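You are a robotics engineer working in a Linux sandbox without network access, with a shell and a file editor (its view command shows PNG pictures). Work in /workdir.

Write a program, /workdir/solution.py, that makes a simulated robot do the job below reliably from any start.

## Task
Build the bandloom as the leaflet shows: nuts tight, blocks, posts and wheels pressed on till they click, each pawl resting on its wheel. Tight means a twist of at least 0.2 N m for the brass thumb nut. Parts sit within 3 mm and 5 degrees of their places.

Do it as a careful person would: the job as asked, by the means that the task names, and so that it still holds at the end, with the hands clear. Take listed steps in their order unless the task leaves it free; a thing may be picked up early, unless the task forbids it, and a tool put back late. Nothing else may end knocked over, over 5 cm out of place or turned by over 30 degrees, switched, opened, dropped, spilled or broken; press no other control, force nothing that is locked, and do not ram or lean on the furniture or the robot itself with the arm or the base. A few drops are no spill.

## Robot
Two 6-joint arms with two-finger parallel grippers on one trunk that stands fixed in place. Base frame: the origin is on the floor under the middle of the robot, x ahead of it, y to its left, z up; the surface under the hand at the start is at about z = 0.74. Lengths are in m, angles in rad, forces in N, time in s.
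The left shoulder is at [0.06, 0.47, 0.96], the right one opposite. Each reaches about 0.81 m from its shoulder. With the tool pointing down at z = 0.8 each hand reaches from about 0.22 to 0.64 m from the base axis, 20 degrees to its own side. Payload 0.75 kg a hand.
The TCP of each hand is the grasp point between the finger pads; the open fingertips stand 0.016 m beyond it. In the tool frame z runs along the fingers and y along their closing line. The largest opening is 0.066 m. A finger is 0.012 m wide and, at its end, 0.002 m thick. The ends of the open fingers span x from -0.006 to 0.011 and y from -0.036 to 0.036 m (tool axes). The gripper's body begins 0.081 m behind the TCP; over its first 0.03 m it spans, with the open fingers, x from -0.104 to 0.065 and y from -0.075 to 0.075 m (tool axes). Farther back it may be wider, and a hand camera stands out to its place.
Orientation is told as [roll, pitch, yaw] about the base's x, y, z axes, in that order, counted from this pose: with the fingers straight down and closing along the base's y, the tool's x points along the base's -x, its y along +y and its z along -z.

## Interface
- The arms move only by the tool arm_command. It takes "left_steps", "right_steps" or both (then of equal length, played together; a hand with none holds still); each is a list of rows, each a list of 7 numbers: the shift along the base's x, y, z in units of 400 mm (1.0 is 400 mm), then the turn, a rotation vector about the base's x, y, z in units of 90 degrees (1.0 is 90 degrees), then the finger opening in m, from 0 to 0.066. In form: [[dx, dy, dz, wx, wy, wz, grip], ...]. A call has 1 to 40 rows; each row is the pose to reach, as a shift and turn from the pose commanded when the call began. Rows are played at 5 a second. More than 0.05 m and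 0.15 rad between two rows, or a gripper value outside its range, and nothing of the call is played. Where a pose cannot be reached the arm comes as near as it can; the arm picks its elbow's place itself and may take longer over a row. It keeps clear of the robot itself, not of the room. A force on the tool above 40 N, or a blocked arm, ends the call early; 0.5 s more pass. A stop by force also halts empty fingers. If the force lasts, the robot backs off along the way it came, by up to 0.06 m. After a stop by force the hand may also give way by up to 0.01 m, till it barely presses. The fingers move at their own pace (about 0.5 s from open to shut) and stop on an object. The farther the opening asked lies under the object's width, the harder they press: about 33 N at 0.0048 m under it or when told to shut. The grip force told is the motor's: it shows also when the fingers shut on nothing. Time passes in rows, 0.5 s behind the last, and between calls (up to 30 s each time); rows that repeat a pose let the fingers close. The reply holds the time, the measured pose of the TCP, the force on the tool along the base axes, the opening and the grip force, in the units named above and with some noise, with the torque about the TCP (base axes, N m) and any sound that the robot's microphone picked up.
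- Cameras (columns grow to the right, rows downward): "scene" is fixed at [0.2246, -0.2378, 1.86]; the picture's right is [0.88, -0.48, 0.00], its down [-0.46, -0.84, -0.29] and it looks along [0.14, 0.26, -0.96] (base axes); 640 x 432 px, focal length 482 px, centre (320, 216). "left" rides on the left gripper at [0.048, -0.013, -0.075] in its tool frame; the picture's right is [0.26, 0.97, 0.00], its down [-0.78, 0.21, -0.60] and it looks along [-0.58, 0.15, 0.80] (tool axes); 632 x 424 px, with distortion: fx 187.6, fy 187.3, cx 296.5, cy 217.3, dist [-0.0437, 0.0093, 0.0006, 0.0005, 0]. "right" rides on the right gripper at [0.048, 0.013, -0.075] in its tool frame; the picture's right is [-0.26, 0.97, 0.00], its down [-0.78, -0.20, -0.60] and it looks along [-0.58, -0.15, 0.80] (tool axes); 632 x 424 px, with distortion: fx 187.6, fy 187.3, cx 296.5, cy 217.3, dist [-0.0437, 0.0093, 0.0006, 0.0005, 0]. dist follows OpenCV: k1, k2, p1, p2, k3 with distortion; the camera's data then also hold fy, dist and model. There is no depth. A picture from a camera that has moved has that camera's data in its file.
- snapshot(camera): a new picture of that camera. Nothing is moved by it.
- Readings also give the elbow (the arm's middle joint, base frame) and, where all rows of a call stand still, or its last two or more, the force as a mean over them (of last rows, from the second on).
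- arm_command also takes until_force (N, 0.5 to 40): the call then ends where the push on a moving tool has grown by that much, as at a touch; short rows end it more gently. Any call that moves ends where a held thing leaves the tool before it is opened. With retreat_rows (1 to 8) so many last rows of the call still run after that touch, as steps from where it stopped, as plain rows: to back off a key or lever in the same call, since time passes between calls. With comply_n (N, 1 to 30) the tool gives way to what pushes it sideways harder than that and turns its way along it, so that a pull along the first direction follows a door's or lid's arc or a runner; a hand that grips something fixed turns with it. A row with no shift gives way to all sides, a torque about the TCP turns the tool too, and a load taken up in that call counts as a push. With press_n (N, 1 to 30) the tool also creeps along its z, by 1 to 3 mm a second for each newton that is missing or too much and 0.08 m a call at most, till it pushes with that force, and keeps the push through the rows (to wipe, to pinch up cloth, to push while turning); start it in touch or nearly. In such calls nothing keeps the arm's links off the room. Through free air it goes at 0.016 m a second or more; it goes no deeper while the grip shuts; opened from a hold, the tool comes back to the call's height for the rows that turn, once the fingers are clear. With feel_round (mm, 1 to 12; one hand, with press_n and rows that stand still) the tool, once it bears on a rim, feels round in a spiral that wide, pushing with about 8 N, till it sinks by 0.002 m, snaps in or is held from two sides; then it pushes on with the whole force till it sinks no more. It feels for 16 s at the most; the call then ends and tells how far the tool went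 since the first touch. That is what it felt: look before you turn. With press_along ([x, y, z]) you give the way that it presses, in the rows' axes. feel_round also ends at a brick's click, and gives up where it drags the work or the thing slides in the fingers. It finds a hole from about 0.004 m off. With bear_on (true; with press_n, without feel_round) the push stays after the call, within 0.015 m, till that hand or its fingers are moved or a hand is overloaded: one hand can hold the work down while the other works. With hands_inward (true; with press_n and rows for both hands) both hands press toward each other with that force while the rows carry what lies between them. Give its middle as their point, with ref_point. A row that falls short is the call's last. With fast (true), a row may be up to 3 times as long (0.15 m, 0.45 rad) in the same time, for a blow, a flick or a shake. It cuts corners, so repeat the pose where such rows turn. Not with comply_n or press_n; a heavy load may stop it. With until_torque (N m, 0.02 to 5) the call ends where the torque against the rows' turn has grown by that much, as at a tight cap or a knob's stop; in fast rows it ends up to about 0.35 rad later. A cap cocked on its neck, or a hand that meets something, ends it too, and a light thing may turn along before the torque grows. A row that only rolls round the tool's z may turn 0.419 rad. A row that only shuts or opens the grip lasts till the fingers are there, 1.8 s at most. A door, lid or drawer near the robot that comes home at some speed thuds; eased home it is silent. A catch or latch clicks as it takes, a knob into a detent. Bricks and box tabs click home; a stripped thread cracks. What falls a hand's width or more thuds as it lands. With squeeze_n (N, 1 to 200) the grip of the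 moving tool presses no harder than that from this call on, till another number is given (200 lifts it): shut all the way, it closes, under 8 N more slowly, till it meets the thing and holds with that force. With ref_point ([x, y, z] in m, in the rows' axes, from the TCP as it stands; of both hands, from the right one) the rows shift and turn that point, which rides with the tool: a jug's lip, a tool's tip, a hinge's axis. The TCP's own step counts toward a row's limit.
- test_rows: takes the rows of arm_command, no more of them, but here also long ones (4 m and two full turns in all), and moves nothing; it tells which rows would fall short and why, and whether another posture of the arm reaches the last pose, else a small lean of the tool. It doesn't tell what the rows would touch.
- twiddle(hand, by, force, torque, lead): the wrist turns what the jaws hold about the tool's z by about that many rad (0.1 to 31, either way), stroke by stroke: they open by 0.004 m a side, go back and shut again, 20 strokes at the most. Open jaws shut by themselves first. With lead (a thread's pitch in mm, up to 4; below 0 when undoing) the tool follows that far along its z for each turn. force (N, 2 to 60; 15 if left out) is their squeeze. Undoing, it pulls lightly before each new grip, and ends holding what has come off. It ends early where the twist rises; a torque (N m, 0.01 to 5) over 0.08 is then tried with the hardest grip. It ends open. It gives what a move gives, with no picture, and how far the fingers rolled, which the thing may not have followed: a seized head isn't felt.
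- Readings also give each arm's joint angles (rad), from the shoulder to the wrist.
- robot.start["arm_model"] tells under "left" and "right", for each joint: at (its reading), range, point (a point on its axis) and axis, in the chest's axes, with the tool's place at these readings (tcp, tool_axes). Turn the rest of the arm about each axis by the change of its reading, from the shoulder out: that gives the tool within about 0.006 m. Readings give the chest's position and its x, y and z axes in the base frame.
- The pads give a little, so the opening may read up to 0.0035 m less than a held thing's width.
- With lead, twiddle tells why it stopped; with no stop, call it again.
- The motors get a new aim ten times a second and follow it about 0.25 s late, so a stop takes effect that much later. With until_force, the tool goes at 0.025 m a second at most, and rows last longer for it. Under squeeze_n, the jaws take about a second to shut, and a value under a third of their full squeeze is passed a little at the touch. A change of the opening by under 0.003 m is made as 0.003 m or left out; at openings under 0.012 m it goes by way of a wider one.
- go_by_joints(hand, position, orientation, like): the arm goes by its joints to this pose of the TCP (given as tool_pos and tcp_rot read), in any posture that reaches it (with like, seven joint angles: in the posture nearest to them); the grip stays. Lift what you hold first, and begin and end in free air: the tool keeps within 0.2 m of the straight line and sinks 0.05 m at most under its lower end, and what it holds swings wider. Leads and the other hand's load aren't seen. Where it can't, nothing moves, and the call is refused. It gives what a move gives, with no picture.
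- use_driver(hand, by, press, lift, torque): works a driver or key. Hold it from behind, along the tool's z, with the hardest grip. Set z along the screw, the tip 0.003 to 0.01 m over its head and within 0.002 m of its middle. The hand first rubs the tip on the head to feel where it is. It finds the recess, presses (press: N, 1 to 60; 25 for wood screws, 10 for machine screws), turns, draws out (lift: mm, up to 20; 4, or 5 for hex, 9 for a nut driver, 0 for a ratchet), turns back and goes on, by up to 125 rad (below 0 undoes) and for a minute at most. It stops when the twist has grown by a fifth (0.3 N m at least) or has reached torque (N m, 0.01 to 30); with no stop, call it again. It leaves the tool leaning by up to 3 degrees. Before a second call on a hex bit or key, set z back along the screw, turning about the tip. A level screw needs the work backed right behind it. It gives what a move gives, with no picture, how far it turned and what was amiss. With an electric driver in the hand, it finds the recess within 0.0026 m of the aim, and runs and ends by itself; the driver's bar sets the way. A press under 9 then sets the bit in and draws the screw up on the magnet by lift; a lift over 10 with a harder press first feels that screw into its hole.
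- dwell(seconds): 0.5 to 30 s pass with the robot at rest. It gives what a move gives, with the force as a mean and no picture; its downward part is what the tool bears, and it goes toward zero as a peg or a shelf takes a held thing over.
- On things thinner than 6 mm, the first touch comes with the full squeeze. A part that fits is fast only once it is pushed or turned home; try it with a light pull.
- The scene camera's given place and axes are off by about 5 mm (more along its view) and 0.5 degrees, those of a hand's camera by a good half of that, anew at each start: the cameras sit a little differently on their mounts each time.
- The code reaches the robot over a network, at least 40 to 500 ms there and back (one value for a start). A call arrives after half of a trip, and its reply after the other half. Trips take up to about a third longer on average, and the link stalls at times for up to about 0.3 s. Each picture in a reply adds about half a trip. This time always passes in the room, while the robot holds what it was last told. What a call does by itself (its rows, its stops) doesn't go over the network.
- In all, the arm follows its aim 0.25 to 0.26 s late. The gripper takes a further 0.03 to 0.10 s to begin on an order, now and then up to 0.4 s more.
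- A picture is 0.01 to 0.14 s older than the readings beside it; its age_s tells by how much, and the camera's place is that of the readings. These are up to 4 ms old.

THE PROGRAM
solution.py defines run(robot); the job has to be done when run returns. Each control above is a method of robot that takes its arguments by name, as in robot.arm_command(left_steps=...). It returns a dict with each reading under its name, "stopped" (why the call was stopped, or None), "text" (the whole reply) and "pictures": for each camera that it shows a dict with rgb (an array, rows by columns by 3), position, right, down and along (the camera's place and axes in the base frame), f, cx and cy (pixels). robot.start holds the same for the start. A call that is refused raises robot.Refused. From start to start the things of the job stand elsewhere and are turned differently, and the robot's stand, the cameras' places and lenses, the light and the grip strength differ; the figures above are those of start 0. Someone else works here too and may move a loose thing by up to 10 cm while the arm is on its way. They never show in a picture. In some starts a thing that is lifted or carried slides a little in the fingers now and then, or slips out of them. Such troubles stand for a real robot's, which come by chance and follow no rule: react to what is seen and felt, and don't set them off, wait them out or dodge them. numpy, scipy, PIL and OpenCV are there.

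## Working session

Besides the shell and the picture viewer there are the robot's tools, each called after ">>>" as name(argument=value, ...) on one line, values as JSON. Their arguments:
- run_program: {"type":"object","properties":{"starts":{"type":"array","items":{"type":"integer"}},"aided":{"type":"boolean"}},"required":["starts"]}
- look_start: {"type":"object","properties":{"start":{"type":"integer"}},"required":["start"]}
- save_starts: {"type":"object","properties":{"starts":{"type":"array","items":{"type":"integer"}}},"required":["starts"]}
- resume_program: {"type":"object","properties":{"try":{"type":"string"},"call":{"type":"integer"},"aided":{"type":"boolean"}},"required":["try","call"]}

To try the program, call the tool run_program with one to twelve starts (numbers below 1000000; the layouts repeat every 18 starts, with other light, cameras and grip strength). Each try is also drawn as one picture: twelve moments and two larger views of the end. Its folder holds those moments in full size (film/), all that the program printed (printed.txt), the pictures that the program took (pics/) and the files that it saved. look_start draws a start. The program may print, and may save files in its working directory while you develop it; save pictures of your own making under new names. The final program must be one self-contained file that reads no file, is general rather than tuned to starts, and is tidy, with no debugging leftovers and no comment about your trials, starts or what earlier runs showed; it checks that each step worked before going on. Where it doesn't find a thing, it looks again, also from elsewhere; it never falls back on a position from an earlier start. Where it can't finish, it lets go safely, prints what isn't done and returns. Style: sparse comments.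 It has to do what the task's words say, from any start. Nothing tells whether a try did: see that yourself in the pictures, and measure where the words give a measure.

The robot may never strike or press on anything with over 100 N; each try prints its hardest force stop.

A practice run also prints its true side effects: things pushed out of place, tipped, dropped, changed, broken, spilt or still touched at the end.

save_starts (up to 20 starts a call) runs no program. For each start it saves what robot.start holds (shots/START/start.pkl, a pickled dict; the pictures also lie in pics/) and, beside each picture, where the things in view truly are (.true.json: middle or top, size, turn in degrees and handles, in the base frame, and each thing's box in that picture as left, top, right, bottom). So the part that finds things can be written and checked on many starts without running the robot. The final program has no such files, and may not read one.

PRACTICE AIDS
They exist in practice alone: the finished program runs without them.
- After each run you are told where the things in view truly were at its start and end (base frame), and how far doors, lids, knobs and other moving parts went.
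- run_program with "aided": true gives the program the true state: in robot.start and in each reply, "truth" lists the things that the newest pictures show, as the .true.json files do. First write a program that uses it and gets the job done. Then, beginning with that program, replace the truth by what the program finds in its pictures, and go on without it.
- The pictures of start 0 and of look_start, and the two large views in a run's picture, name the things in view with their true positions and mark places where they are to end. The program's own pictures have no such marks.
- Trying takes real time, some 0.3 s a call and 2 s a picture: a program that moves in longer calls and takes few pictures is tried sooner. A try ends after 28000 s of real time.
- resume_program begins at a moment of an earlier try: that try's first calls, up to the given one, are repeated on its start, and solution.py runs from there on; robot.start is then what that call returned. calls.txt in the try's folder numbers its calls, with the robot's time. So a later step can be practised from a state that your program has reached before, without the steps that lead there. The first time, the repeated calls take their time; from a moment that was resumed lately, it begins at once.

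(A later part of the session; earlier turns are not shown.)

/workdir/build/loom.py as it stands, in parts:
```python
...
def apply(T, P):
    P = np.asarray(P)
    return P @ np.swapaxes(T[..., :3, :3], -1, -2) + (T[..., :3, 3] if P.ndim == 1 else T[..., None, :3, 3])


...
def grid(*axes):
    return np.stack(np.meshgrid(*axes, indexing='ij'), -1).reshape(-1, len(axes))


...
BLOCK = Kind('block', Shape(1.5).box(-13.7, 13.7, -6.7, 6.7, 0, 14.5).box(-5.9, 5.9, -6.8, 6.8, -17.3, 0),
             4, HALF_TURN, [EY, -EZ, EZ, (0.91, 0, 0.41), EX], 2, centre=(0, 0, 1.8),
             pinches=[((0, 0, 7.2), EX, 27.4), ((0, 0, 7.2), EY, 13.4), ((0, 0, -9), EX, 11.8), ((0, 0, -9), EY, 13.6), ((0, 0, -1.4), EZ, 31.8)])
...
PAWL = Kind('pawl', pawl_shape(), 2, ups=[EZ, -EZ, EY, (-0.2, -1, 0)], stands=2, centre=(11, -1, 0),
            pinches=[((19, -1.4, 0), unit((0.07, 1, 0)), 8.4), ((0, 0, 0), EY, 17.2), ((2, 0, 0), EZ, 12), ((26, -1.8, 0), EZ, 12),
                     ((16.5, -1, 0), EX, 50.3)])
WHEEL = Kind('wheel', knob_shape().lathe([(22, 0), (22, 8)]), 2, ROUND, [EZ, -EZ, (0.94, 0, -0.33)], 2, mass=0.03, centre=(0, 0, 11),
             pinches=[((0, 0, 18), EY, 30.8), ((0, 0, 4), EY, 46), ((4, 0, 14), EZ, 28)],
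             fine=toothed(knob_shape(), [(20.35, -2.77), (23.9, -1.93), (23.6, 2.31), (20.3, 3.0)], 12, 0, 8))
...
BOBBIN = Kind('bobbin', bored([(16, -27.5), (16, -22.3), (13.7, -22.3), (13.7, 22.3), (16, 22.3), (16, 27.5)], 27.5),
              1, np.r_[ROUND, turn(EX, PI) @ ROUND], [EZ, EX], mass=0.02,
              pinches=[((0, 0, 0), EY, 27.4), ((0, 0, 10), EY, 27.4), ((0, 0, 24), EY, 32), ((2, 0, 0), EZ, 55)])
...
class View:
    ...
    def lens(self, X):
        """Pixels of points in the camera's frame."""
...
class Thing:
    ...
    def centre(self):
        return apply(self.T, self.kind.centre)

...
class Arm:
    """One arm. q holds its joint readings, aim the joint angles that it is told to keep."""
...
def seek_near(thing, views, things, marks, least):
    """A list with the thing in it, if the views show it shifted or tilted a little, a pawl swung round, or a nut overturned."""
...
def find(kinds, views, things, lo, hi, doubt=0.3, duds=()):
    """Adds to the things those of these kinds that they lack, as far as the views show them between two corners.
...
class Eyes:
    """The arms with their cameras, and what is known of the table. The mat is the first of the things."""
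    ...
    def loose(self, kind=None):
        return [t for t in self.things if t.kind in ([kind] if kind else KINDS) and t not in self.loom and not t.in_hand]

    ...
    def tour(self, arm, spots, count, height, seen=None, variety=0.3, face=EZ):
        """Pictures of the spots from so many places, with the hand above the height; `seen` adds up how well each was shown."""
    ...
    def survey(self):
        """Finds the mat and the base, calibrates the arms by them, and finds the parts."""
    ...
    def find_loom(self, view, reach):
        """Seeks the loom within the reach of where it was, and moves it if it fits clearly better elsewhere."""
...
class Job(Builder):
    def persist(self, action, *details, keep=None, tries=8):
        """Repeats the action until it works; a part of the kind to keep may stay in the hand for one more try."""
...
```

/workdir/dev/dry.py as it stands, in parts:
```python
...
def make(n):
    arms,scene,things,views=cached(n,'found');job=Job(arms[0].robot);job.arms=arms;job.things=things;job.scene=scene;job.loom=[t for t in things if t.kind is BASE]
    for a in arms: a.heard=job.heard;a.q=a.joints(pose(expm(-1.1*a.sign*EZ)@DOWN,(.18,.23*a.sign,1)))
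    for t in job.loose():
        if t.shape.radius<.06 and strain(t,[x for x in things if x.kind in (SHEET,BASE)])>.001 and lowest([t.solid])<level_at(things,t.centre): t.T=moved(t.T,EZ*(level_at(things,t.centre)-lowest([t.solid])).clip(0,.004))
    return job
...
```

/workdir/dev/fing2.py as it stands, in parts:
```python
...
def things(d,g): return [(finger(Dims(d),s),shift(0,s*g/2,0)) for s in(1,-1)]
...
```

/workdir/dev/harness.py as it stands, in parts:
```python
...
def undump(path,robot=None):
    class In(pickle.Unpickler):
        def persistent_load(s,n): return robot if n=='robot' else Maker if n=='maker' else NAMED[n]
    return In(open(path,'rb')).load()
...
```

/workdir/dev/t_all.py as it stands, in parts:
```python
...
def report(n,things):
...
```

```bash
cd /workdir; cat dev/dry.py; cat dev/t_j.py | head -30; cat src/g_room.py src/h_plan.py
```

```text
# kinematic dry run of the job on cached layouts: no pictures, ideal arms
from ds import *
import loom,io
BUF=io.StringIO();loom.BUF=BUF
exec(open('/workdir/dev/harness.py').read().replace("open('trace.txt','a')","BUF"),loom.__dict__)
loom.HOOKS['checkpoint']=lambda *a:0
N=dict(calls=0,rows=0,looks=0)
def play(s,aims,grip=None,**how):
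    s.grip=s.grip if grip is None else float(np.clip(grip,0,WIDEST));N['calls']+=1;N['rows']+=len(aims)
    s.gap=max(s.grip,getattr(s,'want',.0056)) if s.grip==0 else s.grip;s.aim=aims[-1];s.stopped=None;s.heard+=['snap']*(s.grip<.016 and not s.held and getattr(s,'pressing',0));return True
glide0=Arm.glide
def glide(s,path,*a,**k):
    glide0(s,path,*a,**k);s.q=s.aim=path[-1]
    if slack(s.q)<-.02: loom.say('OUT OF RANGE',s.side,s.q)
    return True
def sweep(s,path,*a,**k):
    return roll(s,path[-1][5],path[-1])
Arm.sweep=sweep
def roll(s,to,aim=None,*a,**k):
    aim=s.aim if aim is None else aim
    if s.grip==0: s.turned=getattr(s,'turned',0)+to-s.aim[5]
    s.q=np.r_[aim[:5] if s.grip==0 else s.q[:5],to];s.aim=np.r_[aim[:5],to];s.torque=np.array([0,0,.1+.5*max(0,getattr(s,'turned',0)-37)]);N['calls']+=1;return True
screw0=Builder.screw
def screw(s,goal):
    for arm in s.arms: arm.turned=0;arm.want=.025
    screw0(s,goal)
    for arm in s.arms: arm.turned=0
Builder.screw=screw;Arm.roll=roll;Arm.go_by_joints=lambda s,q:setattr(s,'q',q)
Arm.play,Arm.glide=play,glide;Arm.snapshot=lambda s:None
def count(*a,**k): N['looks']+=1
loom.rate=lambda t,*a:1
route0=loom.route
def route(arm,q,room,*a):
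    p=route0(arm,q,room,*a)
    if p is None: loom.say('NOROUTE slack %.2f'%slack(q),'clear',[round(room.clearance([s]),3) for s in arm.solids(arm.q)[:-1]],[round(room.clearance([s]),3) for s in arm.solids(q)[:-1]],arm.q.round(1),q.round(1))
    return p
loom.route=route
close0=Builder.close
def close(s,arm,t,G,w): arm.want=w;close0(s,arm,t,G,w)
Builder.close=close;drag0=Builder.drag
def drag(s,*a): s.arms[0].want=.0056;drag0(s,*a)
Builder.drag=drag
Builder.take_stock=lambda s:[s.park(a) for a in s.arms]
for name in ('look','look_in_hand','look_across','find_loom'): setattr(Builder,name,count)
def picture(*a): loom.say('  posted');raise Blocked()
Builder.picture=picture
def inspect(s,goal,arm=None):
    goal.aside=.002;goal.out=.006*(goal.kind is NUT and not any(getattr(a,'turned',0)>37 for a in s.arms));goal.spin=0
    if goal.kind is PAWL:
        goal.k=getattr(goal,'k',0)+1;goal.out=.003*(goal.k==1);goal.spin=.1*np.sign(goal.T[0,3])*(goal.k<3)
Builder.inspect=inspect;home0=Builder.press_home
def home(s,goal):
    for a in s.arms: a.pressing=1
    home0(s,goal)
    for a in s.arms: a.pressing=0
Builder.press_home=home
loom.HOOKS['mishap']=lambda e:(fails.append(str(e) if isinstance(e,Mishap) else loom.traceback.format_exc()[-300:]),loom.say('MISHAP',e))
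def make(n):
    arms,scene,things,views=cached(n,'found');job=Job(arms[0].robot);job.arms=arms;job.things=things;job.scene=scene;job.loom=[t for t in things if t.kind is BASE]
    for a in arms: a.heard=job.heard;a.q=a.joints(pose(expm(-1.1*a.sign*EZ)@DOWN,(.18,.23*a.sign,1)))
    for t in job.loose():
        if t.shape.radius<.06 and strain(t,[x for x in things if x.kind in (SHEET,BASE)])>.001 and lowest([t.solid])<level_at(things,t.centre): t.T=moved(t.T,EZ*(level_at(things,t.centre)-lowest([t.solid])).clip(0,.004))
    return job
if __name__=='__main__':
  for n in map(int,sys.argv[1:]):
    job=make(n);t0=time.process_time();BUF.truncate(0);BUF.seek(0);N.update(calls=0,rows=0,looks=0);fails=[]
    try: job.persist(job.site_base,tries=4)
    except Mishap as e: fails.append('SITE')
    for goal in job.goals:
        try: job.persist(job.place,goal,keep=goal.kind,tries=5)
        except Mishap as e:
            fails.append('GAVE UP');loom.say('FAIL',e)
            t=goal.thing or next((a.held for a in job.arms if a.held),None) or (job.loose(goal.kind)+[None])[0]
            for a in job.arms: a.held=None;a.gap=WIDEST;a.q=a.joints(pose(expm(-1.1*a.sign*EZ)@DOWN,(.18,.23*a.sign,1)))
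            if t: fails[-1]+=' %s %s%s'%(t.kind.name,t.centre.round(2),t.T[2,:3].round(1));t.in_hand=False;t.T=job.base.T@goal.T;job.loom.append(t)
    txt=BUF.getvalue();open('/tmp/dry%d.txt'%n,'w').write(txt)
    print(n,'%.0fs'%(time.process_time()-t0),*N.values(),'base',job.base.T[:2,3].round(3),'%.0f'%np.degrees(heading(job.base.T[:3,0])),'str %.1f'%job.stretch(job.base.T),'site',txt.count('site'),'closes',txt.count('close'),'oor',txt.count('OUT OF'),fails,flush=True)
from dry import *
mm=loom.mm
run,s=sys.argv[1].split(':')
for n in sys.argv[2:]:
    job,v=loom.undump('/workdir/runs/%03d_start%s/look%04d.pkl'%(int(run),s,int(n)));arm=next(a for a in job.arms if a.held)
    room=job.room(arm=arm);B=inv(job.base.T)
    P=apply(B@arm.held.T,np.array([[0,0,-.082],[0,0,.082]]))
    print(n,'clear',[round(float(room.clearance([x],0.05))*1e3,1) for x in arm.solids()[:-1]],'tool z',(B@arm.tool())[:3,2].round(2),'tip',mm(apply(B@arm.tool(),TIP)),'ends',mm(P),'gap',mm(arm.gap))


# ---------------------------------------------------------------- room to move

TURRET = [(115, 830), (115, 875), (85, 875), (85, 1020)]
TRUNK = Shape().block((0.0, 175), (-600, 600), (TABLE / MM, 830)).lathe(TURRET, at_mm(60, 470)).lathe(TURRET, at_mm(60, -470)).done()
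RIM = SHEET.shape.P[abs(SHEET.shape.P[:, 2] + 0.0015) < 0.0001]


@functools.cache
def tiles(shape):
    """The shape's surface points sorted into small patches: where each begins, its middle and its radius."""
    P = np.float32(RIM if shape is SHEET.shape else shape.skin(0.003 if shape.radius < 0.17 else 0.006 if shape.radius < 0.21 else 0.02))
    which = np.unique(np.floor(P / max(0.03, shape.radius / 5)), axis=0, return_inverse=True)[1].ravel()
    P, first = P[np.argsort(which)], np.cumsum(np.r_[0, np.bincount(which)])
    lo, hi = np.minimum.reduceat(P, first[:-1]), np.maximum.reduceat(P, first[:-1])
    return P, first, (lo + hi) / 2, np.linalg.norm(hi - lo, axis=1) / 2


class Room:
    """The table, the things on it and any other solids, as obstacles; nothing is to go below the floor."""

    def __init__(self, things, solids=(), floor=TABLE):
        self.things, self.floor, self.patches = things, floor, []
        solids = [t.solid for t in things] + list(solids) + [(TRUNK, np.eye(4))]
        for shape, T in solids:
            P, first = apply(np.float32(T), tiles(shape)[0]), tiles(shape)[1].tolist()
            self.patches += [P[i:j] for i, j in zip(first, first[1:])]
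        self.middles = np.concatenate([apply(T, tiles(shape)[2]) for shape, T in solids])
        self.radii = np.concatenate([tiles(shape)[3] for shape, _ in solids])

    def clearance(self, solids, cap=0.02, ground=True):
        """The least distance of the (shape, pose) pairs from the obstacles, if it is under the cap."""
        for shape, T in solids:
            P = apply(T, shape.corners)
            if ground and P[:, 2].min() < self.floor + 0.03 + cap:
                cap = min(cap, (P[:, 2] - level_at(self.things, P).clip(self.floor)).min())
            M = (self.middles - T[:3, 3]) @ T[:3, :3]
            near = np.flatnonzero(np.maximum(shape.lo - M, M - shape.hi).max(1) < self.radii + cap)
            near = near[shape.distance(M[near]) < self.radii[near] + cap] if len(near) > 4 else near
            if len(near) and cap > 0:
                cap = min(cap, float(shape.distance((np.concatenate([self.patches[i] for i in near]) - T[:3, 3]) @ T[:3, :3]).min()))
        return cap


def lowest(solids):
    return min(apply(T, shape.corners)[:, 2].min() for shape, T in solids)


def raised(arm, q, height):
    """Joint angles near q with the hand and what it holds at least so high."""
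    T = arm.tool(q)
    rise = max(0.0, height - lowest(arm.solids(q)))
    inward = unit((arm.shoulder - T[:3, 3]) * (1, 1, 0))
    options = arm.joints(moved(T, rise * EZ + np.arange(12)[:, None] * 0.01 * inward))
    options = options[(slack(options) > 0) & (abs(options - q).max(1) < 1.2)]
    return options[0] if len(options) else q - 2.2 * rise * np.eye(6)[1]


def route(arm, goal, room):
    """Joint waypoints to the goal that keep clear of the room and carry nothing beyond the table's edge, or None."""
    def length(a, b):
        return abs(b - a) @ (0.6, 0.6, 0.5, 0.15, 0.25, 0.15)

    def clear(a, b):
        for s in np.random.default_rng(0).permutation(np.linspace(0, 1, int(length(a, b) / 0.02) + 2)):
            q = a + s * (b - a)
            solids, here = arm.solids(q), arm.tool(q)[:3, 3]
            need = min([margin] + [c + 0.25 * norm(here - p) for c, p in ends])
            if room.clearance(solids[:-1], need) < need or (arm.held and here[0] < edge):
                return False
        return True

    def shortened(path):
        if len(path) < 3:
            return path
        i = next((i for i in range(len(path) - 1, 1, -1) if clear(path[0], path[i])), 1)
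        return path[:1] + shortened(path[i:])

    def way_out(q):
        """Where it is tight, the hand first draws straight back."""
        path, gaps = [q], [room.clearance(arm.solids(q)[:-1])]
        for back in arm.joints(arm.tool(q) @ pose(p=np.outer((0.02, 0.04, 0.06), -EZ))):
            gap = room.clearance(arm.solids(back)[:-1])
            if gaps[-1] > 0.007 + 0.002 * len(path) or gap < 0.7 * gaps[0] or slack(back) < 0 or length(back, path[-1]) > 0.15:
                break
            path, gaps = path + [back], gaps + [gap]
        ends.extend((min(gap, 0.7 * gap) - 0.001, arm.tool(q)[:3, 3]) for q, gap in zip(path, gaps))
        return path

    if slack(goal) < 0 or room.clearance(arm.solids(goal)[:-1]) < 0:
        return None
    ends = []
    first, last = way_out(arm.q), way_out(goal)
    edge = min([room.things[0].T[0, 3] - 0.19] + [p[0] - 0.04 for _, p in ends])
    for margin, height in itertools.product((0.015, 0.01), (0, 0.8, 0.84, 0.88, 0.92)):
        a, b = (raised(arm, q, height) for q in (first[-1], last[-1]))
        path = [first[-1], a] + [raised(arm, a + (b - a) * s, height) for s in (0.33, 0.67) if height] + [b, last[-1]]
        if all(map(clear, path, path[1:])):
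            return shortened(first + path[1:-1] + last[::-1])[1:]
    rng, trees = np.random.default_rng(1), [[path[:i + 1] for i in range(len(path))] for path in (first, last)]
    for attempt in range(1200):
        own, far = trees[attempt % 2], trees[1 - attempt % 2]
        path = own[int(len(own) * rng.random() ** 0.5)]
        T = arm.tool(path[-1])
        step = rng.normal(0, (0.03, 0.03, 0.02, 0.1, 0.1, 0.1)) + np.r_[rng.exponential(0.025) * EZ - rng.exponential(0.025) * T[:3, 2], 0, 0, 0]
        q = arm.joints(nudged(T, step * rng.random())) if rng.random() < 0.6 else path[-1] + (far[0][0] - path[-1]) * rng.exponential(0.25, 6)
        if slack(q) > 0 and length(q, path[-1]) < 0.6 and clear(path[-1], q):
            own.append(path + [q])
            link = min(far, key=lambda other: length(other[-1], q))
            if clear(q, link[-1]):
                return shortened((own[-1] + link[::-1])[::1 - 2 * (attempt % 2)])[1:]
    return None


# ---------------------------------------------------------------- planning grasps

TIP = np.array([3.9, 0, 15.8]) * MM
BITES = {0.002: 0.5, 0.005: 0.1, 0.009: 0.0}
SPARE, BACK = 0.005, 0.035
PRESSED = BLOCK, POST, WHEEL
RAISED = np.radians([45, 30, 54, 63, 72])
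WEDGE = Shape().solid(np.concatenate([FINGERS[0].hulls[0] / MM + (0, y, 0) for y in (0, SPARE / MM)])).done()
WEDGE_EDGES = np.concatenate([np.linspace(a, b, 10) for a, b in (((9, 0, 16), (17, 5, -27)), ((-1, 0, 16), (-16, 4, -27)),
                                                                 ((9, 7, 16), (17, 25, -27)), ((-1, 7, 16), (-16, 23, -27)))]) * MM
PALM_POINTS = np.float32(np.r_[grid((-25, 28), (-75, -35, 35, 75), [-70]), grid((-118, -70), (-24, 24), [-88]), grid([67], (-25, 25), [-70])] * MM)
# Where a part is passed on: at best low and far from the table's edge, in case it drops.
MEETINGS = np.array([pose(expm(w), (x, -0.07 - 0.04 * (w[0] > 0), z))
                     for x, z in sorted(grid((0.47, 0.42, 0.37), (0.84, 0.87, 0.91, 0.95)), key=lambda place: place[1] - place[0])
                     for w in ((0, 0, 0), (0.3, 0, 0), (0, -0.4, 0), (0, 0.4, 0), (-0.3, 0, 0), (0, 0, 0.4), (0, 0, -0.4))])


class Goal:
    """Where a part belongs in the base's frame, and the way it goes in and how deep.

    play is how far it may stand out when it is let go, slides whether it is free along y.
    out, aside and spin tell how it was last seen to stand.
    """

    def __init__(self, kind, T, depth, way=-EZ):
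        self.kind, self.T, self.depth, self.way = kind, T, depth * MM, way
        self.thing, self.done, self.clicked, self.presses, self.out, self.aside, self.spin = None, False, False, 0, 0.0, 0.0, 0.0
        self.play, self.slides = {NUT: 0.008, BLOCK: 0.009, HEDDLE: 0.008}.get(kind, 0.0045), kind in (BLOCK, POST, HEDDLE)

    def admits(self, T):
        """Whether a part at this pose in the base's frame is in its place, or as far in as it gets before it is driven home."""
        off = diff(self.kind.nearest(T, self.T), self.T).reshape(2, 3)
        (self.aside, tilt), (self.out, self.spin) = np.linalg.norm(np.cross(off, self.way), axis=1), -off @ self.way
        log('say', '  placed', mm(off), self.kind.name)  #dbg
        aside = norm(off[0] * (1, 0.5, 0)) if self.kind in (BLOCK, POST) else self.aside
        return (aside < (0.0023 if self.kind is HEDDLE else 0.003) and tilt * self.kind.shape.radius < 0.005 and abs(self.spin) < 0.25
                and -0.003 < self.out < (0.009 if self.kind in (NUT, PAWL, *PRESSED) else 0.003))

    def station(self, planner, base, room):
        way = base.T[:3, :3] @ self.way
        station = Station(planner, self.poses(base), room, -way * (self.depth + 0.006), way, {NUT: 100, BLOCK: 3, POST: 3}.get(self.kind, 0.6))
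        station.cost[..., planner.widths < 0.02] += np.inf if self.kind is NUT else 0
        station.cost[..., planner.widths > 0.02] += 1.5 if self.kind in (BLOCK, POST) else 0
        if self.kind is PAWL:
            # Let go by its arm, a pawl rests on a finger, which must not draw back along the pin.
            lengthways = (station.tools[..., :3, 2] @ way - 0.55).clip(0) * (planner.widths < 0.0095)
            station.cost += 2 * (RAISED[:, None] - 0.8).clip(0) + 12 * lengthways
        return station

    def poses(self, base):
        """The poses in which the part may be let go: a pawl raised, the bobbin half way down its spindle."""
        turns = turn(EZ, RAISED) if self.kind is PAWL else self.kind.same
        return base.T @ self.T @ at_mm(z=22 * (self.kind is BOBBIN)) @ turns


def goals():
    """The parts' places, in the leaflet's order."""
    across, ends, sides = turn(EZ, PI / 2), (-1, 1), (1, -1)
    return [Goal(PLAIN, at_mm(0, MID + 82) @ turn(EZ, PI), 21), Goal(EARED, at_mm(0, MID - 82), 21),
            *[Goal(NUT, at_mm(0, MID + 40 * s, 16.6), 11.2) for s in sides],
            *[Goal(BRACE, at_mm(55 * e, MID, 30) @ across, 20) for e in ends],
            *[Goal(BEAM, at_mm(115 * e, MID, 51) @ UPRIGHT, 30) for e in ends],
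            *[Goal(BLOCK, at_mm(115 * e, MID + 82 * s, 74.8), 17.3) for s in sides for e in ends],
            *[Goal(WHEEL, at_mm(115 * e, MID - 92.5, 51) @ UPRIGHT, 14.6, EY) for e in ends],
            *[Goal(PAWL, at_mm(82 * e, MID - 96.5, 79.5) @ UPRIGHT @ turn(EY, PI * (e < 0)), 16.5, EY) for e in ends],
            *[Goal(POST, at_mm(0, MID + 82 * s, 49.8), 11.7) for s in sides],
            Goal(BOBBIN, at_mm(70, 95.6, 27.5), 24), Goal(HEDDLE, at_mm(0, MID, 99.2) @ across, 14)]


@functools.cache
def grasps(kind):
    """Tool poses in the part's frame, one for each set that its symmetry makes alike, with their widths and costs."""
    rows, skin, tip = [], kind.shape.skin(0.003), TIP * (0.2 if kind is NUT else 0.8, 1, 1)
    for (p, axis, width), (bite, cost) in itertools.product(kind.pinches, BITES.items()):
        poses = (pose(swing(EY, axis), p) @ turn(EY, np.arange(24) * PI / 12)[:, None] @ HALF_TURN @ pose(p=bite * EZ - tip)).reshape(-1, 4, 4)
        lever = norm(np.cross(kind.centre - p, axis))
        for G in poses:
            P = apply(inv(G), skin)
            P[:, 1] = abs(P[:, 1])
            if PALM.distance(P[::4]).min() > 0.01 and FINGERS[0].distance(P - (width / 2 + 0.002) * EY).min() > 0.0008:
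                bulge = kind.round * (1 - axis[2]) * (1 - G[2, 2] ** 2)
                rows.append((G, width, cost * (1 + 6 * bulge) + 150 * kind.mass * lever + 1.5 * (width > 0.05)))
    G, widths, costs = map(np.array, zip(*rows))
    copies = np.unique((kind.same[:, None] @ G).reshape(-1, 16).round(4) + 0.0, axis=0, return_inverse=True)[1].reshape(-1, len(G))
    keep = np.sort(np.unique(copies.min(0), return_index=True)[1])
    return G[keep], widths[keep], costs[keep]


def tightness(gap):
    return np.where(gap > 0.001, 0.3 * (0.004 / np.clip(gap, 0.001, 0.01)) ** 2 - 0.048, np.inf)


def awkwardness(q):
    """A cost for joints near their limits."""
    room = slack(q)
    return np.where(room > 0.02, 0.03 / np.clip(room, 0.02, 0.3) - 0.1, np.inf)


class Station:
    """What each arm's grasps cost for a part at any of some poses; `entry` leads out of its place.

    A skew is a roll about the tool's x and a turn about the vertical, which the part follows as the fingers close, and a rise.
    The costs are first guessed, and raised by a check for collisions when a plan relies on them.
    """

    def __init__(self, planner, poses, room, entry, way=-EZ, strictness=0.4, skews=np.zeros((1, 3))):
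        self.planner, self.room, self.entry = planner, room, entry
        self.poses, (rolls, yaws, rises) = np.tile(poses, (len(skews), 1, 1)), np.repeat(skews, len(poses), 0).T
        tips = moved(self.poses, np.outer(rises, EZ))[:, None] @ planner.grasps @ pose(p=TIP)
        self.tools = pose(expm(np.outer(yaws, EZ))[:, None] @ tips[..., :3, :3], tips[..., :3, 3]) @ turn(EX, rolls)[:, None] @ pose(p=-TIP)
        self.gaps = planner.widths + 2 * SPARE + 0.04 * abs(yaws)[:, None]
        self.cost, self.checked = np.full((2,) + self.gaps.shape, np.inf), set()
        s, g = np.nonzero((self.tools[..., 2, 2] < -0.2) & (self.gaps < WIDEST + 0.001))
        T = self.tools[s, g]
        tips = WEDGE_EDGES[::10] + (self.gaps[s, g, None, None] / 2 - SPARE) * EY
        tips = apply(T, np.concatenate([tips, tips * (1, -1, 1)], 1))
        height = (tips[..., 2] - level_at(room.things, tips)).min(1)
        cost = np.where(height > 0.0005, 0.0003 / height.clip(0.0005, 0.003) - 0.1, np.inf) + strictness * angle(T[:, :3, 2], way) ** 2
        lever = np.linalg.norm(apply(planner.grasps[g], TIP) - planner.kind.centre, axis=1)
        cost += 8 * abs(rolls[s]) + 5 * abs(yaws[s]) * np.maximum(lever / 0.012, 1) ** 2 + 400 * rises[s]
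        for a, arm in enumerate(planner.arms):
            q = arm.joints(np.array([T, moved(T, entry), T @ shift(z=-BACK)]))
            self.cost[a, s, g] = cost + awkwardness(q).max(0) + np.where(abs(q - q[0]).max((0, 2)) < 1, 0, np.inf)

    def best(self, a, g):
        """The poses of the part and of the tool, and the fingers' opening."""
        s = np.argmin(self.cost[a, :, g])
        return self.poses[s], self.tools[s, g], self.gaps[s, g]

    def confirm(self, a, g):
        s = np.argmin(self.cost[a, :, g])
        if (a, s, g) in self.checked:
            return True
        T, arm, width = self.tools[s, g], self.planner.arms[a], self.planner.widths[g]
        holding = [finger for share in (0, 0.7, 1.4) for finger in hand_solids(moved(T, self.entry * share), width)[1:]]
        gap = self.room.clearance(hand_solids(T, self.gaps[s, g])[1:] + holding, 0.01, False)
        bulk = [(PALM, T), (PALM, moved(T, self.entry * 1.4)), (PALM, T @ shift(z=-BACK)), (FOREARM, arm.frames(arm.joints(T))[1])]
        gap = min(gap, self.room.clearance(bulk, 0.015) - 0.005) if gap > 0 else gap
        self.cost[a, s, g] += tightness(gap)
        self.checked.add((a, s, g))
        return False


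class Planner:
    """Finds chains of grasps that bring a part from one station to another, passing it from hand to hand on the way.

    If the part is held, that grasp is added as the last one. Grasps like the shunned ones cost more.
    """

    def __init__(self, arms, kind, room, shunned):
        self.arms, self.kind, self.room, self.skip = arms, kind, room, 3 * len(shunned)
        self.grasps, self.widths, self.own = grasps(kind)
        for G in shunned[-6:]:
            self.own = self.own + 1.2 * np.exp(-(((kind.same[:, None] @ self.grasps - G) * (2, 2, 2, 80)) ** 2).sum((2, 3)).min(0))
        self.holding = np.full((2, len(self.own) + 1), np.inf)
        for a, arm in enumerate(arms):
            if arm.held:
                self.grasps, self.widths, self.own = np.r_[self.grasps, [inv(arm.hold)]], np.r_[self.widths, arm.width], np.r_[self.own, 0]
                self.holding[a, -1] = 0
        self.copies = kind.same[::1 + kind.round]
        facing = self.grasps[:, :3, 2] @ np.swapaxes((self.copies[:, None] @ self.grasps)[..., :3, 2], 1, 2)
        self.passes, self.which, self.meetings = np.float32(self.passing(facing).min(0)), {}, {}

    @staticmethod
    def passing(facing):
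        """The least cost of a handover, from the cosine of the angle between the hands."""
        return np.where((facing < 0.7) & (facing > -0.9), 2 + 0.5 * (facing + 0.3) ** 2, np.inf)

    def check_fingers(self, g):
        """Raises the costs of handovers from this grasp by how near the fingers come."""
        T = np.float32(inv(self.grasps[g]) @ self.copies[:, None] @ self.grasps)
        cost = self.passing(T[..., 2, 2])
        s, h = np.nonzero(np.isfinite(cost) & (T[..., 2, 2] > -0.15))
        cost[s, h] += tightness(PALM.distance(apply(T[s, h], PALM_POINTS).reshape(-1, 3)).reshape(len(s), -1).min(1, initial=1) - 0.011)
        s, h = np.nonzero(cost < np.inf)
        P = np.float32(WEDGE_EDGES + self.widths[h, None, None] / 2 * EY)
        P = apply(T[s, h], np.concatenate([P, P * np.float32([1, -1, 1])], 1))
        P[..., 1] = abs(P[..., 1]) - self.widths[g] / 2
        cost[s, h] += 2 * tightness(WEDGE.distance(P.reshape(-1, 3)).reshape(P.shape[:2]).min(1, initial=1) - 0.001)
        self.passes[g] = self.passes[:, g] = np.maximum(self.passes[g], cost.min(0))
        self.which[g] = cost.argmin(0)

    def meeting(self, a, g, h):
        """A pose of the part in which arm a can pass it on, and the other hand's pose in the part's frame; or None."""
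        tools = [self.grasps[g], self.copies[self.which[g][h]] @ self.grasps[h]]
        solids = [s for G, i in zip(tools, (g, h)) for s in hand_solids(G, self.widths[i] + 2 * SPARE)]
        if PALM.distance(apply(inv(tools[0]) @ tools[1], PALM.skin(0.012))).min() < 0.012:
            return None
        for (G, i), (H, j) in itertools.permutations(zip(tools, (g, h))):
            drawn = [s for back in (0.4, 0.7, 1) for s in hand_solids(G @ shift(z=-back * BACK), self.widths[i] + 2 * SPARE)]
            if Room([], hand_solids(H, self.widths[j])).clearance(drawn, 0.003, False) < 0.003:
                return None
        up, left = -unit(tools[0][:3, 2] + tools[1][:3, 2]), unit(tools[1][:3, 2] - tools[0][:3, 2]) * self.arms[a].sign
        poses, pair = MEETINGS @ inv(pose(np.array([np.cross(left, up), left, up]).T, self.kind.centre)), (self.arms[a], self.arms[1 - a])
        poses = poses[np.min([slack(arm.joints(poses @ G @ shift(z=-d))) for arm, G in zip(pair, tools) for d in (0, BACK)], 0) > 0.1]
        for T in np.roll(poses, -self.skip, 0):
            forearms = [(FOREARM, arm.frames(arm.joints(T @ G))[1]) for arm, G in zip(pair, tools)]
            if self.room.clearance([(shape, T @ U) for shape, U in solids + [(self.kind.shape, np.eye(4))]] + forearms, 0.03) >= 0.03:
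                return T, tools[1]
        return None

    def confirm(self, a, g, h):
        if g not in self.which:
            return self.check_fingers(g)
        if (a, g, h) not in self.meetings:
            self.meetings[a, g, h] = self.meeting(a, g, h)
        if not self.meetings[a, g, h]:
            self.passes[g, h] = np.inf
        return self.meetings[a, g, h]

    def chain(self, start, end, limit=12):
        """The cost and the (arm, grasp) links of the cheapest chain; without a start it begins with the grasp that holds."""
        for _ in range(3000):
            first, ahead = start.cost.min(1) if start else self.holding, [np.float32(end.cost.min(1) + self.own)]
            while len(ahead) < 4 and min(limit, (first + ahead).min()) > first.min() + ahead[0].min() + 2 * len(ahead):
                ahead.append((self.passes + ahead[-1][::-1, None]).min(2) + np.float32(self.own))
            total = first + ahead
            n, a, g = best_of(-total)
            if not total[n, a, g] < limit:
                break
            links = [(a, g)]
            for rest in ahead[:n][::-1]:
                links.append((1 - a, np.argmin(self.passes[g] + rest[1 - a])))
                a, g = links[-1]
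            if all([not start or start.confirm(*links[0]), end.confirm(a, g)]) and all(self.confirm(*p, q[1]) for p, q in zip(links, links[1:])):
                return total.min(), links
        return np.inf, []
```

```bash
cd /workdir; cat src/e_calibrate.py; sed -n '/^class Shape/,$p' src/a_geom.py
```

```text
# ---------------------------------------------------------------- calibration

WOBBLE, FLAT = (0.0006, 0.0025), (0.02, 0.02, 0.0002, 0.0005, 0.0005, 0.05)


def tones(rgb):
    """Redness against blue and against green, and brightness."""
    r, g, b = np.moveaxis(np.log(rgb + np.float32(8)), -1, 0)
    return np.stack([r - b, r - g, (r + g + b) / 3], -1)


def find_slab(views, kind, level, middle, reach, yaws, inward):
    """The flat rectangular thing near `middle` whose tones step by `inward` across its rim."""
    def scores(options, bands):
        T, total, count = kind.resting(kind.ups[0], options[:, 2], options[:, :2], level).astype(np.float32), 0, 1
        for view, tone in zip(views, maps):
            for depths in bands:
                P = np.stack([apply(T, np.float32(rim + normal * d)) for d in depths])
                shown = view.open_to(P).all(0) & (unit(P[0] - np.float32(view.T[:3, 3])) @ np.float32(view.T[:3, 2]) > 0.4)
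                total = total + np.tanh(np.subtract(*sample(tone, view.project(P)))) * shown
                count = count + shown
        return (total / count).mean(1)

    maps, (a, b, _) = [cv2.blur(tones(view.rgb) @ np.float32(inward), (3, 3)) for view in views], kind.shape.hi - kind.shape.middle
    s = np.linspace(-0.95, 0.95, 14)[:, None]
    normal = np.repeat([EX, -EX, EY, -EY], len(s), 0)
    rim = kind.shape.middle + normal * (a, b, 0) + np.concatenate([s * b * EY] * 2 + [s * a * EX] * 2)
    best = np.r_[middle, np.mean(yaws)]
    for span, step, bands in ((np.r_[reach, np.ptp(yaws) / 2], (0.014, 0.014, 0.06), ((-0.012, 0.012), (-0.05, 0.025))[:2 - (kind is LEAFLET)]),
                              ((0.02, 0.02, 0.06), (0.005, 0.005, 0.015), ((-0.006, 0.006),))):
        options = best + grid(*[np.arange(-int(r / d), int(r / d) + 1) * d for r, d in zip(span, step)])
        best = options[np.argmax(np.concatenate([scores(part, bands) for part in np.array_split(options, 10)]))]
    poses = kind.resting(kind.ups[0], best[2], best[:2], level) @ pose(p=grid([0], np.arange(-5, 6) * 0.01 * (kind is SHEET), [0]))
    shifts = box_of(0.006, 0.002)
    i, j = best_of(sum(edge_scores(view, kind.shape, poses, shifts, 1 + 2 * bool(view.arm), 400) for view in views))
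    thing = Thing(kind, moved(poses[i], shifts[j]))
    adjust([(view, thing) for view in views], [[thing]], spread((0.005, 0.005, 0, 0, 0, 0.02)), (2, 1.5, 1))
    return thing


def find_layout(views):
    """The mat, the base's plate and the leaflet; the first view is the scene camera's."""
    mat = find_slab(views, SHEET, TABLE, (0.5, 0.1), (0.12, 0.22), (-0.24, 0.24), (-1.5, 0, -1.5))
    return (mat, find_slab(views, PLATE, MAT, mat.T[:2, 3], (0.1, 0.12), (0, PI), (0, 4, 0)),
            find_slab(views[:1], LEAFLET, TABLE, mat.T[:2, 3] + (0.31, 0), (0.06, 0.17), (-0.33, 0.33), (-3, 0, 0.5)))


def fit_mount(arm, views):
    """Finds how the camera sits on the hand from the fingers in its pictures."""
    copies, pairs, score = [copy.copy(v) for v in views if v.gap > 0.06][:4], [], 0
    places, shifts = grid(*[np.arange(-0.009, 0.01, 0.003)] * 3), grid(*[(-0.001, 0, 0.001)] * 3)
    for v in copies:
        v.T, v.covered, v.maps = arm.mount, np.zeros_like(v.covered), {}
        for shape, T in hand_solids(np.eye(4), v.gap)[1:]:
            pairs.append((v, Thing(LIMBS[shape], T)))
            score += edge_scores(v, shape, moved(T, places), shifts, 3, 60)
    i, j = best_of(score)
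    for v in copies:
        v.T = moved(arm.mount, -places[i] - shifts[j])
    adjust(pairs, [copies], spread((0.003, 0.004)), (5, 4, 3, 3, 2, 2, 1.5, 1.5, 1))
    arm.errors[12:18] = arm.usual[12:18] = diff(copies[0].T, arm.mount)


def sensitivity(arm, views):
    """How the views' poses change with each of the arm's errors."""
    q = np.array([v.q for v in views])
    T = arm.camera(q)
    return np.stack([diff(arm.camera(q, arm.errors + d), T).ravel() * 1e4 for d in np.eye(len(SPREAD)) * 1e-4], 1)


def align_roughly(arm, views, scene, mat, base):
    """Fits the arm's errors so that its pictures, laid out on the table, are like the scene camera's."""
    cell, shape = 0.006, (72, 176)
    ground = apply(mat.T, (grid(*map(np.arange, shape), [0]) - (35.5, 87.5, 0)) * cell)
    ground[:, 2] = level_at([mat, base], ground)
    model, known = tones(sample(scene.rgb, scene.project(ground))), scene.open_to(ground)
    loose = SPREAD + 0.015 * np.isin(np.arange(len(SPREAD)), (6, 7, 11))
    for blur in (4, 4, 4, 3, 3, 3, 2, 2, 2, 1.4, 1.4, 1, 1, 1):
        H, b = np.diag(loose ** -2), (arm.usual - arm.errors) / loose ** 2
        for v, J in zip(views, sensitivity(arm, views).reshape(len(views), 6, -1)):
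            v.T = arm.camera(v.q)
            ray = ground - v.T[:3, 3]
            seen = (known & v.open_to(ground) & (unit(ray) @ v.T[:3, 2] > 0.35)) * unit(ray)[:, 2] ** 2
            layers = np.c_[tones(sample(v.rgb, v.project(ground))), model, np.ones(len(ground))] * seen[:, None]
            layers = cv2.GaussianBlur(layers.reshape(shape + (7,)).astype(np.float32), (0, 0), blur)
            layers = layers[..., :6] / (layers[..., 6:] + 1e-6)
            layers -= np.average(layers.reshape(-1, 6), 0, seen + 1e-9)
            layers *= np.tile((1, 1, 0.6), 2) / np.sqrt(np.average(layers.reshape(-1, 6) ** 2, 0, seen + 1e-9) + 1e-4)
            i = np.flatnonzero(seen)[::3]
            slope = np.stack(np.gradient(layers[..., :3] + layers[..., 3:], 2 * cell, axis=(0, 1)), -1).reshape(-1, 3, 2)[i] @ mat.T[:3, :2].T
            slope[..., 2] = -(slope * ray[i, None]).sum(-1) / ray[i, 2:]
            A = np.concatenate([slope, np.cross(ray[i, None], slope)], -1).reshape(-1, 6)
            r = (layers[..., :3] - layers[..., 3:]).reshape(-1, 3)[i]
            w = np.repeat(seen[i] / (0.15 + (r * r).sum(1)), 3) * 0.3 / blur ** 2
            H += J.T @ (A.T * w) @ A @ J
            b += J.T @ A.T @ (w * r.ravel())
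        arm.errors += 1.3 * np.linalg.solve(H, b)
    for v in views:
        v.T = arm.camera(v.q)


def calibrate(arms, views, scene, marks, scenery, sigmas):
    """Fits the arms' errors, the views and the things in `marks` to one another."""
    owned = [[v for v in views if v.arm is arm] for arm in arms]
    models = [sensitivity(arm, own) for arm, own in zip(arms, owned)]
    priors = [(J * SPREAD ** 2) @ J.T + spread(*[WOBBLE] * len(own)) for J, own in zip(models, owned)]
    offsets = [np.concatenate([diff(v.T, arm.camera(v.q)) for v in own]) + J @ (arm.errors - arm.usual)
               for arm, own, J in zip(arms, owned, models)]
    prior = block_diag(*priors, spread((0.006, 0.01), *[FLAT if t.kind in (SHEET, PLATE, BASE) else (0.004, 0.05) for t in marks]))
    offset = np.concatenate(offsets + [diff(scene.T, scene.told), np.zeros(6 * len(marks))])
    views = sum(owned, []) + [scene]
    pairs = [(v, t) for v in views for t in marks if t.kind in (SHEET, PLATE, BASE) or norm(t.centre - v.T[:3, 3]) < 0.15 + 2 * t.shape.radius or v is scene]
    x, _, fits = adjust(pairs, [[member] for member in views + marks], prior, sigmas, scenery, offset)
    for arm, J, C, part in zip(arms, models, priors, np.split(x, np.cumsum([len(J) for J in models]))):
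        arm.errors = arm.usual + SPREAD ** 2 * (J.T @ np.linalg.solve(C, part))
    return fits
class Shape:
    """Convex pieces for sight lines and collisions, and sampled edges for matching pictures."""

    def __init__(self, step=2.0):
        self.step = step
        self.hulls, self.rows, self.lines, self.skins = [], [], 0, {}

    def count(self, length):
        return max(1, int(round(length / self.step)))

    def edge(self, a, b, n1, n2, smooth=False, line=None):
        n = self.count(norm(b - a) / MM)
        self.lines += line is None
        P = a + (np.arange(n)[:, None] + 0.5) / n * (b - a)
        rest = np.r_[unit(b - a), n1, n2, smooth, self.lines, norm(b - a) / n]
        self.rows.append(np.c_[P, np.tile(rest, (n, 1))])

    def prism(self, outline, z0, z1, at=np.eye(4), solid=True, hole=False):
        """A counter-clockwise outline drawn out from z0 to z1."""
        Q = np.array(outline, float)
        lo, hi = (apply(at, np.c_[Q, np.full(len(Q), z)] * MM) for z in (z0, z1))
        up = at[:3, 2]
        N = np.cross(unit(np.roll(lo, -1, 0) - lo), up) * (-1 if hole else 1)
        for P, cap in ((lo, -up), (hi, up)):
            for i in range(len(Q)):
                self.edge(P[i], P[(i + 1) % len(Q)], N[i], cap, line=None if N[i] @ N[i - 1] < 0.9 or i == 0 else 0)
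        for i in range(len(Q)):
            self.edge(lo[i], hi[i], N[i - 1], N[i], smooth=N[i] @ N[i - 1] > 0.9)
        if solid and not hole:
            for piece in convex_pieces(Q):
                self.hulls.append(np.r_[lo[piece], hi[piece]])
        return self

    def box(self, x0, x1, y0, y1, z0, z1, at=np.eye(4), **how):
        return self.prism([(x0, y0), (x1, y0), (x1, y1), (x0, y1)], z0, z1, at, **how)

    def lathe(self, profile, at=np.eye(4), solid=True):
        """A profile of (radius, height) pairs, from the bottom up, turned round z."""
        Q = np.array(profile, float)
        n = int(np.clip(8 * round(Q[:, 0].max() / 2.5), 16, 40))
        D = unit(np.diff(np.r_[[[0, Q[0, 1]]], Q, [[0, Q[-1, 1]]]], axis=0))

        def ring(r, z, a, origin=1.0):
            return np.c_[r * np.cos(a), r * np.sin(a), np.full(len(a), z)] @ at[:3, :3].T + at[:3, 3] * origin

        a = np.arange(n + 1) * 2 * PI / n
        N = [ring(d[1], -d[0], a + PI / n, 0.0) for d in D]
        rings = [ring(r * MM * (1 + 3.3 / n ** 2), z * MM, a) for r, z in Q]
        for k, P in enumerate(rings):
            for i in range(n):
                self.edge(P[i], P[i + 1], N[k][i], N[k + 1][i], line=0 if i else None)
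            if k and Q[k, 1] > Q[k - 1, 1] + 0.01:
                for i in range(n):
                    self.edge(rings[k - 1][i + 1], P[i + 1], N[k][i], N[k][i + 1], smooth=True)
                if solid:
                    self.hulls.append(np.r_[rings[k - 1][:n:n // 8], P[:n:n // 8]] if n < 24 else
                                      np.concatenate([ring(r * MM, z * MM, np.arange(12) * PI / 6) for r, z in Q[k - 1:k + 1]]))
        return self

    def circle(self, r, z, at=np.eye(4), facing=1):
        """The mouth of a hole."""
        a = np.arange(13) * PI / 6
        P = apply(at, np.c_[r * 1.023 * np.cos(a), r * 1.023 * np.sin(a), np.full(13, z)] * MM)
        for i in range(12):
            self.edge(P[i], P[i + 1], at[:3, 2] * facing, at[:3, 2] * facing, line=0 if i else None)
        return self

    def solid(self, points, at=np.eye(4)):
        self.hulls.append(apply(at, np.array(points, float) * MM))
        return self

    def block(self, xs, ys, zs, at=np.eye(4)):
        """A box that takes up room but has no edges to match."""
        return self.solid(grid(xs, ys, zs), at)

    def done(self):
        E = np.concatenate(self.rows) if self.rows else np.zeros((0, 15))
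        self.P, self.T, self.N1, self.N2 = (E[:, i:i + 3] for i in (0, 3, 6, 9))
        self.smooth, self.line, self.length = E[:, 12] > 0, E[:, 13].astype(int), E[:, 14]
        planes = [ConvexHull(h).equations for h in self.hulls]
        planes = [p[np.unique(p.round(5), axis=0, return_index=True)[1]] for p in planes]
        self.planes = np.concatenate(planes).astype(np.float32)
        self.first = np.cumsum([0] + [len(p) for p in planes[:-1]])
        self.corners = np.concatenate(self.hulls)
        self.corners = self.corners[ConvexHull(self.corners).vertices]
        self.lo, self.hi = self.corners.min(0), self.corners.max(0)
        self.middle = (self.lo + self.hi) / 2
        self.exposed = self.distance(self.P + (self.N1 + self.N2) * 3e-4) > -1e-4 if len(self.hulls) > 1 else np.ones(len(E), bool)
        self.radius = np.linalg.norm(self.corners - self.middle, axis=1).max()
        return self

    def skin(self, spacing):
        """Points all over the surface."""
        if spacing not in self.skins:
            corners, points = np.concatenate(self.hulls), []
            for h in self.hulls:
                for a, b, c in h[ConvexHull(h).simplices]:
                    n = int(1.5 * max(norm(a - b), norm(b - c), norm(a - c)) / spacing) + 1
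                    i, j = np.triu_indices(n + 1)
                    points.append(a + np.outer(i, b - a) / n + np.outer(n - j, c - a) / n)
            P = np.concatenate([P[self.distance(P) > -1e-4] for P in [corners] + points])
            P = P[np.unique(np.floor(P / spacing + 0.37), axis=0, return_index=True)[1]]
            self.skins[spacing] = np.unique(np.r_[self.corners, P], axis=0)
        return self.skins[spacing]

    def distance(self, P):
        """A lower bound of each point's distance to the shape, negative inside."""
        d = self.planes[:, :3] @ P.T.astype(np.float32) + self.planes[:, 3:]
        return np.maximum.reduceat(d, self.first, axis=0).min(0)

    def hides(self, P, eye, grow=-0.00025):
        """Which of the sight lines from the eye to P pass through the shape."""
        out = np.zeros(len(P), bool)
        ray = P - eye
        with np.errstate(divide='ignore', invalid='ignore'):
            u, v = (self.lo - abs(grow) - eye) / ray, (self.hi + abs(grow) - eye) / ray
            near = np.flatnonzero(np.fmax(np.minimum(u, v).max(1), 0) < np.fmin(np.maximum(u, v).min(1), 1))
            if len(near):
                a = (self.planes[:, :3] @ eye + self.planes[:, 3] - grow).astype(np.float32)[:, None]
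                b = self.planes[:, :3] @ ray[near].T.astype(np.float32) + np.float32(1e-12)
                t = -a / b
                enter = np.maximum.reduceat(np.where(b < 0, t, 0), self.first, axis=0)
                leave = np.minimum.reduceat(np.where(b > 0, t, 1), self.first, axis=0)
                out[near] = (np.maximum(enter, 0) < np.minimum(leave, 1)).any(0)
        return out


def convex_pieces(Q):
    """Index lists of convex polygons that tile the counter-clockwise outline Q."""
    def bend(a, b, c):
        return (b[0] - a[0]) * (c[1] - b[1]) - (b[1] - a[1]) * (c[0] - b[0])

    def convex(ids):
        return all(bend(Q[ids[i - 2]], Q[ids[i - 1]], Q[ids[i]]) > -1e-9 for i in range(len(ids)))

    left, pieces = list(range(len(Q))), []
    while not convex(left):
        ears = []
        for i in range(len(left)):
            a, b, c = ids = left[i - 1], left[i], left[(i + 1) % len(left)]
            if bend(Q[a], Q[b], Q[c]) > 1e-9 and not any(
                    min(bend(Q[a], Q[b], Q[j]), bend(Q[b], Q[c], Q[j]), bend(Q[c], Q[a], Q[j])) > -1e-9
                    for j in left if j not in ids):
                ears.append((norm(Q[a] - Q[c]), list(ids)))
        pieces.append(min(ears)[1])
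        left.remove(pieces[-1][1])
    pieces.append(left)
    merged = True
    while merged:
        merged = False
        for a, b in itertools.combinations(pieces, 2):
            both = sorted(set(a + b))
            if len(both) == len(a) + len(b) - 2 and convex(both):
                pieces = [p for p in pieces if p is not a and p is not b] + [both]
                merged = True
                break
    return pieces
```

```bash
cd /workdir/dev; cat > t_mem2.py <<'EOF'
from mem import *
from dry import *
job=make(7);fails=[]
import dry;dry.fails=fails
report('make',1)
job.persist(job.site_base,tries=4);report('site',3)
for goal in job.goals:
    try: job.persist(job.place,goal,keep=goal.kind,tries=3)
    except Mishap as e: print('fail',e);break
    report(goal.kind.name,1)
EOF
cat > t_mem3.py <<'EOF'
from mem import *
from dry import *
job,views=loom.undump('/workdir/runs/055_start78/survey.pkl')
for a in job.arms: a.lens.rgb=None
report('load',1)
Eyes.travel=lambda *a,**k:None
Eyes.park=lambda *a,**k:None
Arm.snapshot=lambda s:views[0]
mat=job.things[0]
spots = apply(mat.T, grid(np.arange(-0.17, 0.18, 0.04), np.arange(-0.43, 0.46, 0.04), [0.005]))
job.tour(job.arms[0],spots,6,.86);report('tour',3)
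Eyes.find_loom(job,job.scene,.04);report('find_loom scene',3)
Eyes.find_loom(job,views[3],.024);report('find_loom',3)
for k in (WHEEL,BLOCK,PAWL,BOBBIN):
    t=job.loose(k)[0];others=[x for x in job.things if x is not t]
    lo,hi=t.centre[:2]-.12,t.centre[:2]+.12
    find([k],views[:9]+[job.scene],others[:],lo-.05,hi+.05,.1);report('find '+k.name,2)
    seek_near(t,views[:9],others,others[:3],.4);report('near',2)
EOF
(python t_mem2.py > /tmp/m2.txt 2>&1 &) ; python t_mem3.py; sleep 25; cat /tmp/m2.txt
```

```text
== load now 128 cpu 1
    124 undump
== tour now 150 cpu 4
    162 tour>room>__init__>tiles>skin>unique>_unique1d
    156 tour>room>__init__>tiles>skin>distance
    155 tour>room>__init__>tiles>skin
== find_loom scene now 149 cpu 4
    164 find_loom>edge_scores>edge_map
    149 find_loom>fitted>adjust>__init__>facing
    149 find_loom>fitted>adjust>match>contrast>sample
== find_loom now 149 cpu 4
    164 find_loom>edge_scores>edge_map
    149 find_loom>edge_scores
    149 find_loom>edge_scores>facing>_sum
== find wheel now 170 cpu 5
    183 find>seek>edge_scores>edge_map
    179 find>seek>best_views>open_to
== near now 170 cpu 6
    170 seek_near>nudged
    170 seek_near>seek>edge_scores>facing
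== find block now 176 cpu 8
    176 find>seek>best_views>open_to
    176 find>seek>best_views>argsort>_wrapfunc
== near now 177 cpu 9
    177 seek_near>seek>edge_scores
    177 seek_near>seek>edge_scores>flow>project>lens
== find pawl now 178 cpu 10
    178 find>__init__
    178 find>__init__>tones>stack
== near now 178 cpu 12
    178 seek_near>seek>best_views>open_to
    178 seek_near>seek>edge_scores
== find bobbin now 178 cpu 13
    178 seek_near>worth>doubts>overlap>depth>apply
    178 find>__init__>tones
== near now 178 cpu 14
    178 seek_near>seek>best_views>open_to
    178 seek_near>seek>edge_scores>flow
```

```bash
sleep 20; cat /tmp/m2.txt; cd /workdir; grep -h "END cpu" runs/05[067]_*/trace.txt runs/04[567]_*/trace.txt | cut -c1-32 | tr '\n' ';'
```

```text
[1420] END cpu 237 mem 923 UNDON;[1568] END cpu 246 mem 762 UNDON;[1604] END cpu 240 mem 923 UNDON;[868] END cpu 491 mem 965 UNDONE;[1707] END cpu 250 mem 775 UNDON;[1797] END cpu 351 mem 782 UNDON;[1607] END cpu 262 mem 818 UNDON;[2316] END cpu 721 mem 1110 UNDO;[1435] END cpu 214 mem 779 UNDON;[1524] END cpu 266 mem 779 UNDON;[1586] END cpu 402 mem 1047 UNDO;[1787] END cpu 297 mem 925 UNDON;[1494] END cpu 232 mem 793 UNDON;[1569] END cpu 298 mem 937 UNDON;[1452] END cpu 203 mem 921 UNDON;[1475] END cpu 230 mem 919 UNDON;[1556] END cpu 247 mem 718 UNDON;[1420] END cpu 227 mem 764 UNDON;[1937] END cpu 303 mem 809 UNDON;[1413] END cpu 256 mem 933 UNDON;[1524] END cpu 187 mem 761 UNDON;[1604] END cpu 224 mem 956 UNDON;[1601] END cpu 212 mem 935 UNDON;[1404] END cpu 238 mem 933 UNDON;[1602] END cpu 185 mem 945 UNDON;[1461] END cpu 189 mem 937 UNDON;[1569] END cpu 208 mem 930 UNDON;[1441] END cpu 191 mem 791 UNDON;[1488] END cpu 182 mem 774 UNDON;[1533] END cpu 290 mem 833 UNDON;[2466] END cpu 660 mem 939 UNDON;[1454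] END cpu 203 mem 898 UNDON;[1466] END cpu 211 mem 933 UNDON;[1579] END cpu 214 mem 919 UNDON;[1354] END cpu 180 mem 735 UNDON;[1495] END cpu 258 mem 742 UNDON;[1744] END cpu 413 mem 921 UNDON;[1751] END cpu 269 mem 905 UNDON;[1903] END cpu 335 mem 897 UNDON;[1336] END cpu 248 mem 715 UNDON;[1556] END cpu 226 mem 891 UNDON;[1611] END cpu 235 mem 711 UNDON;
```

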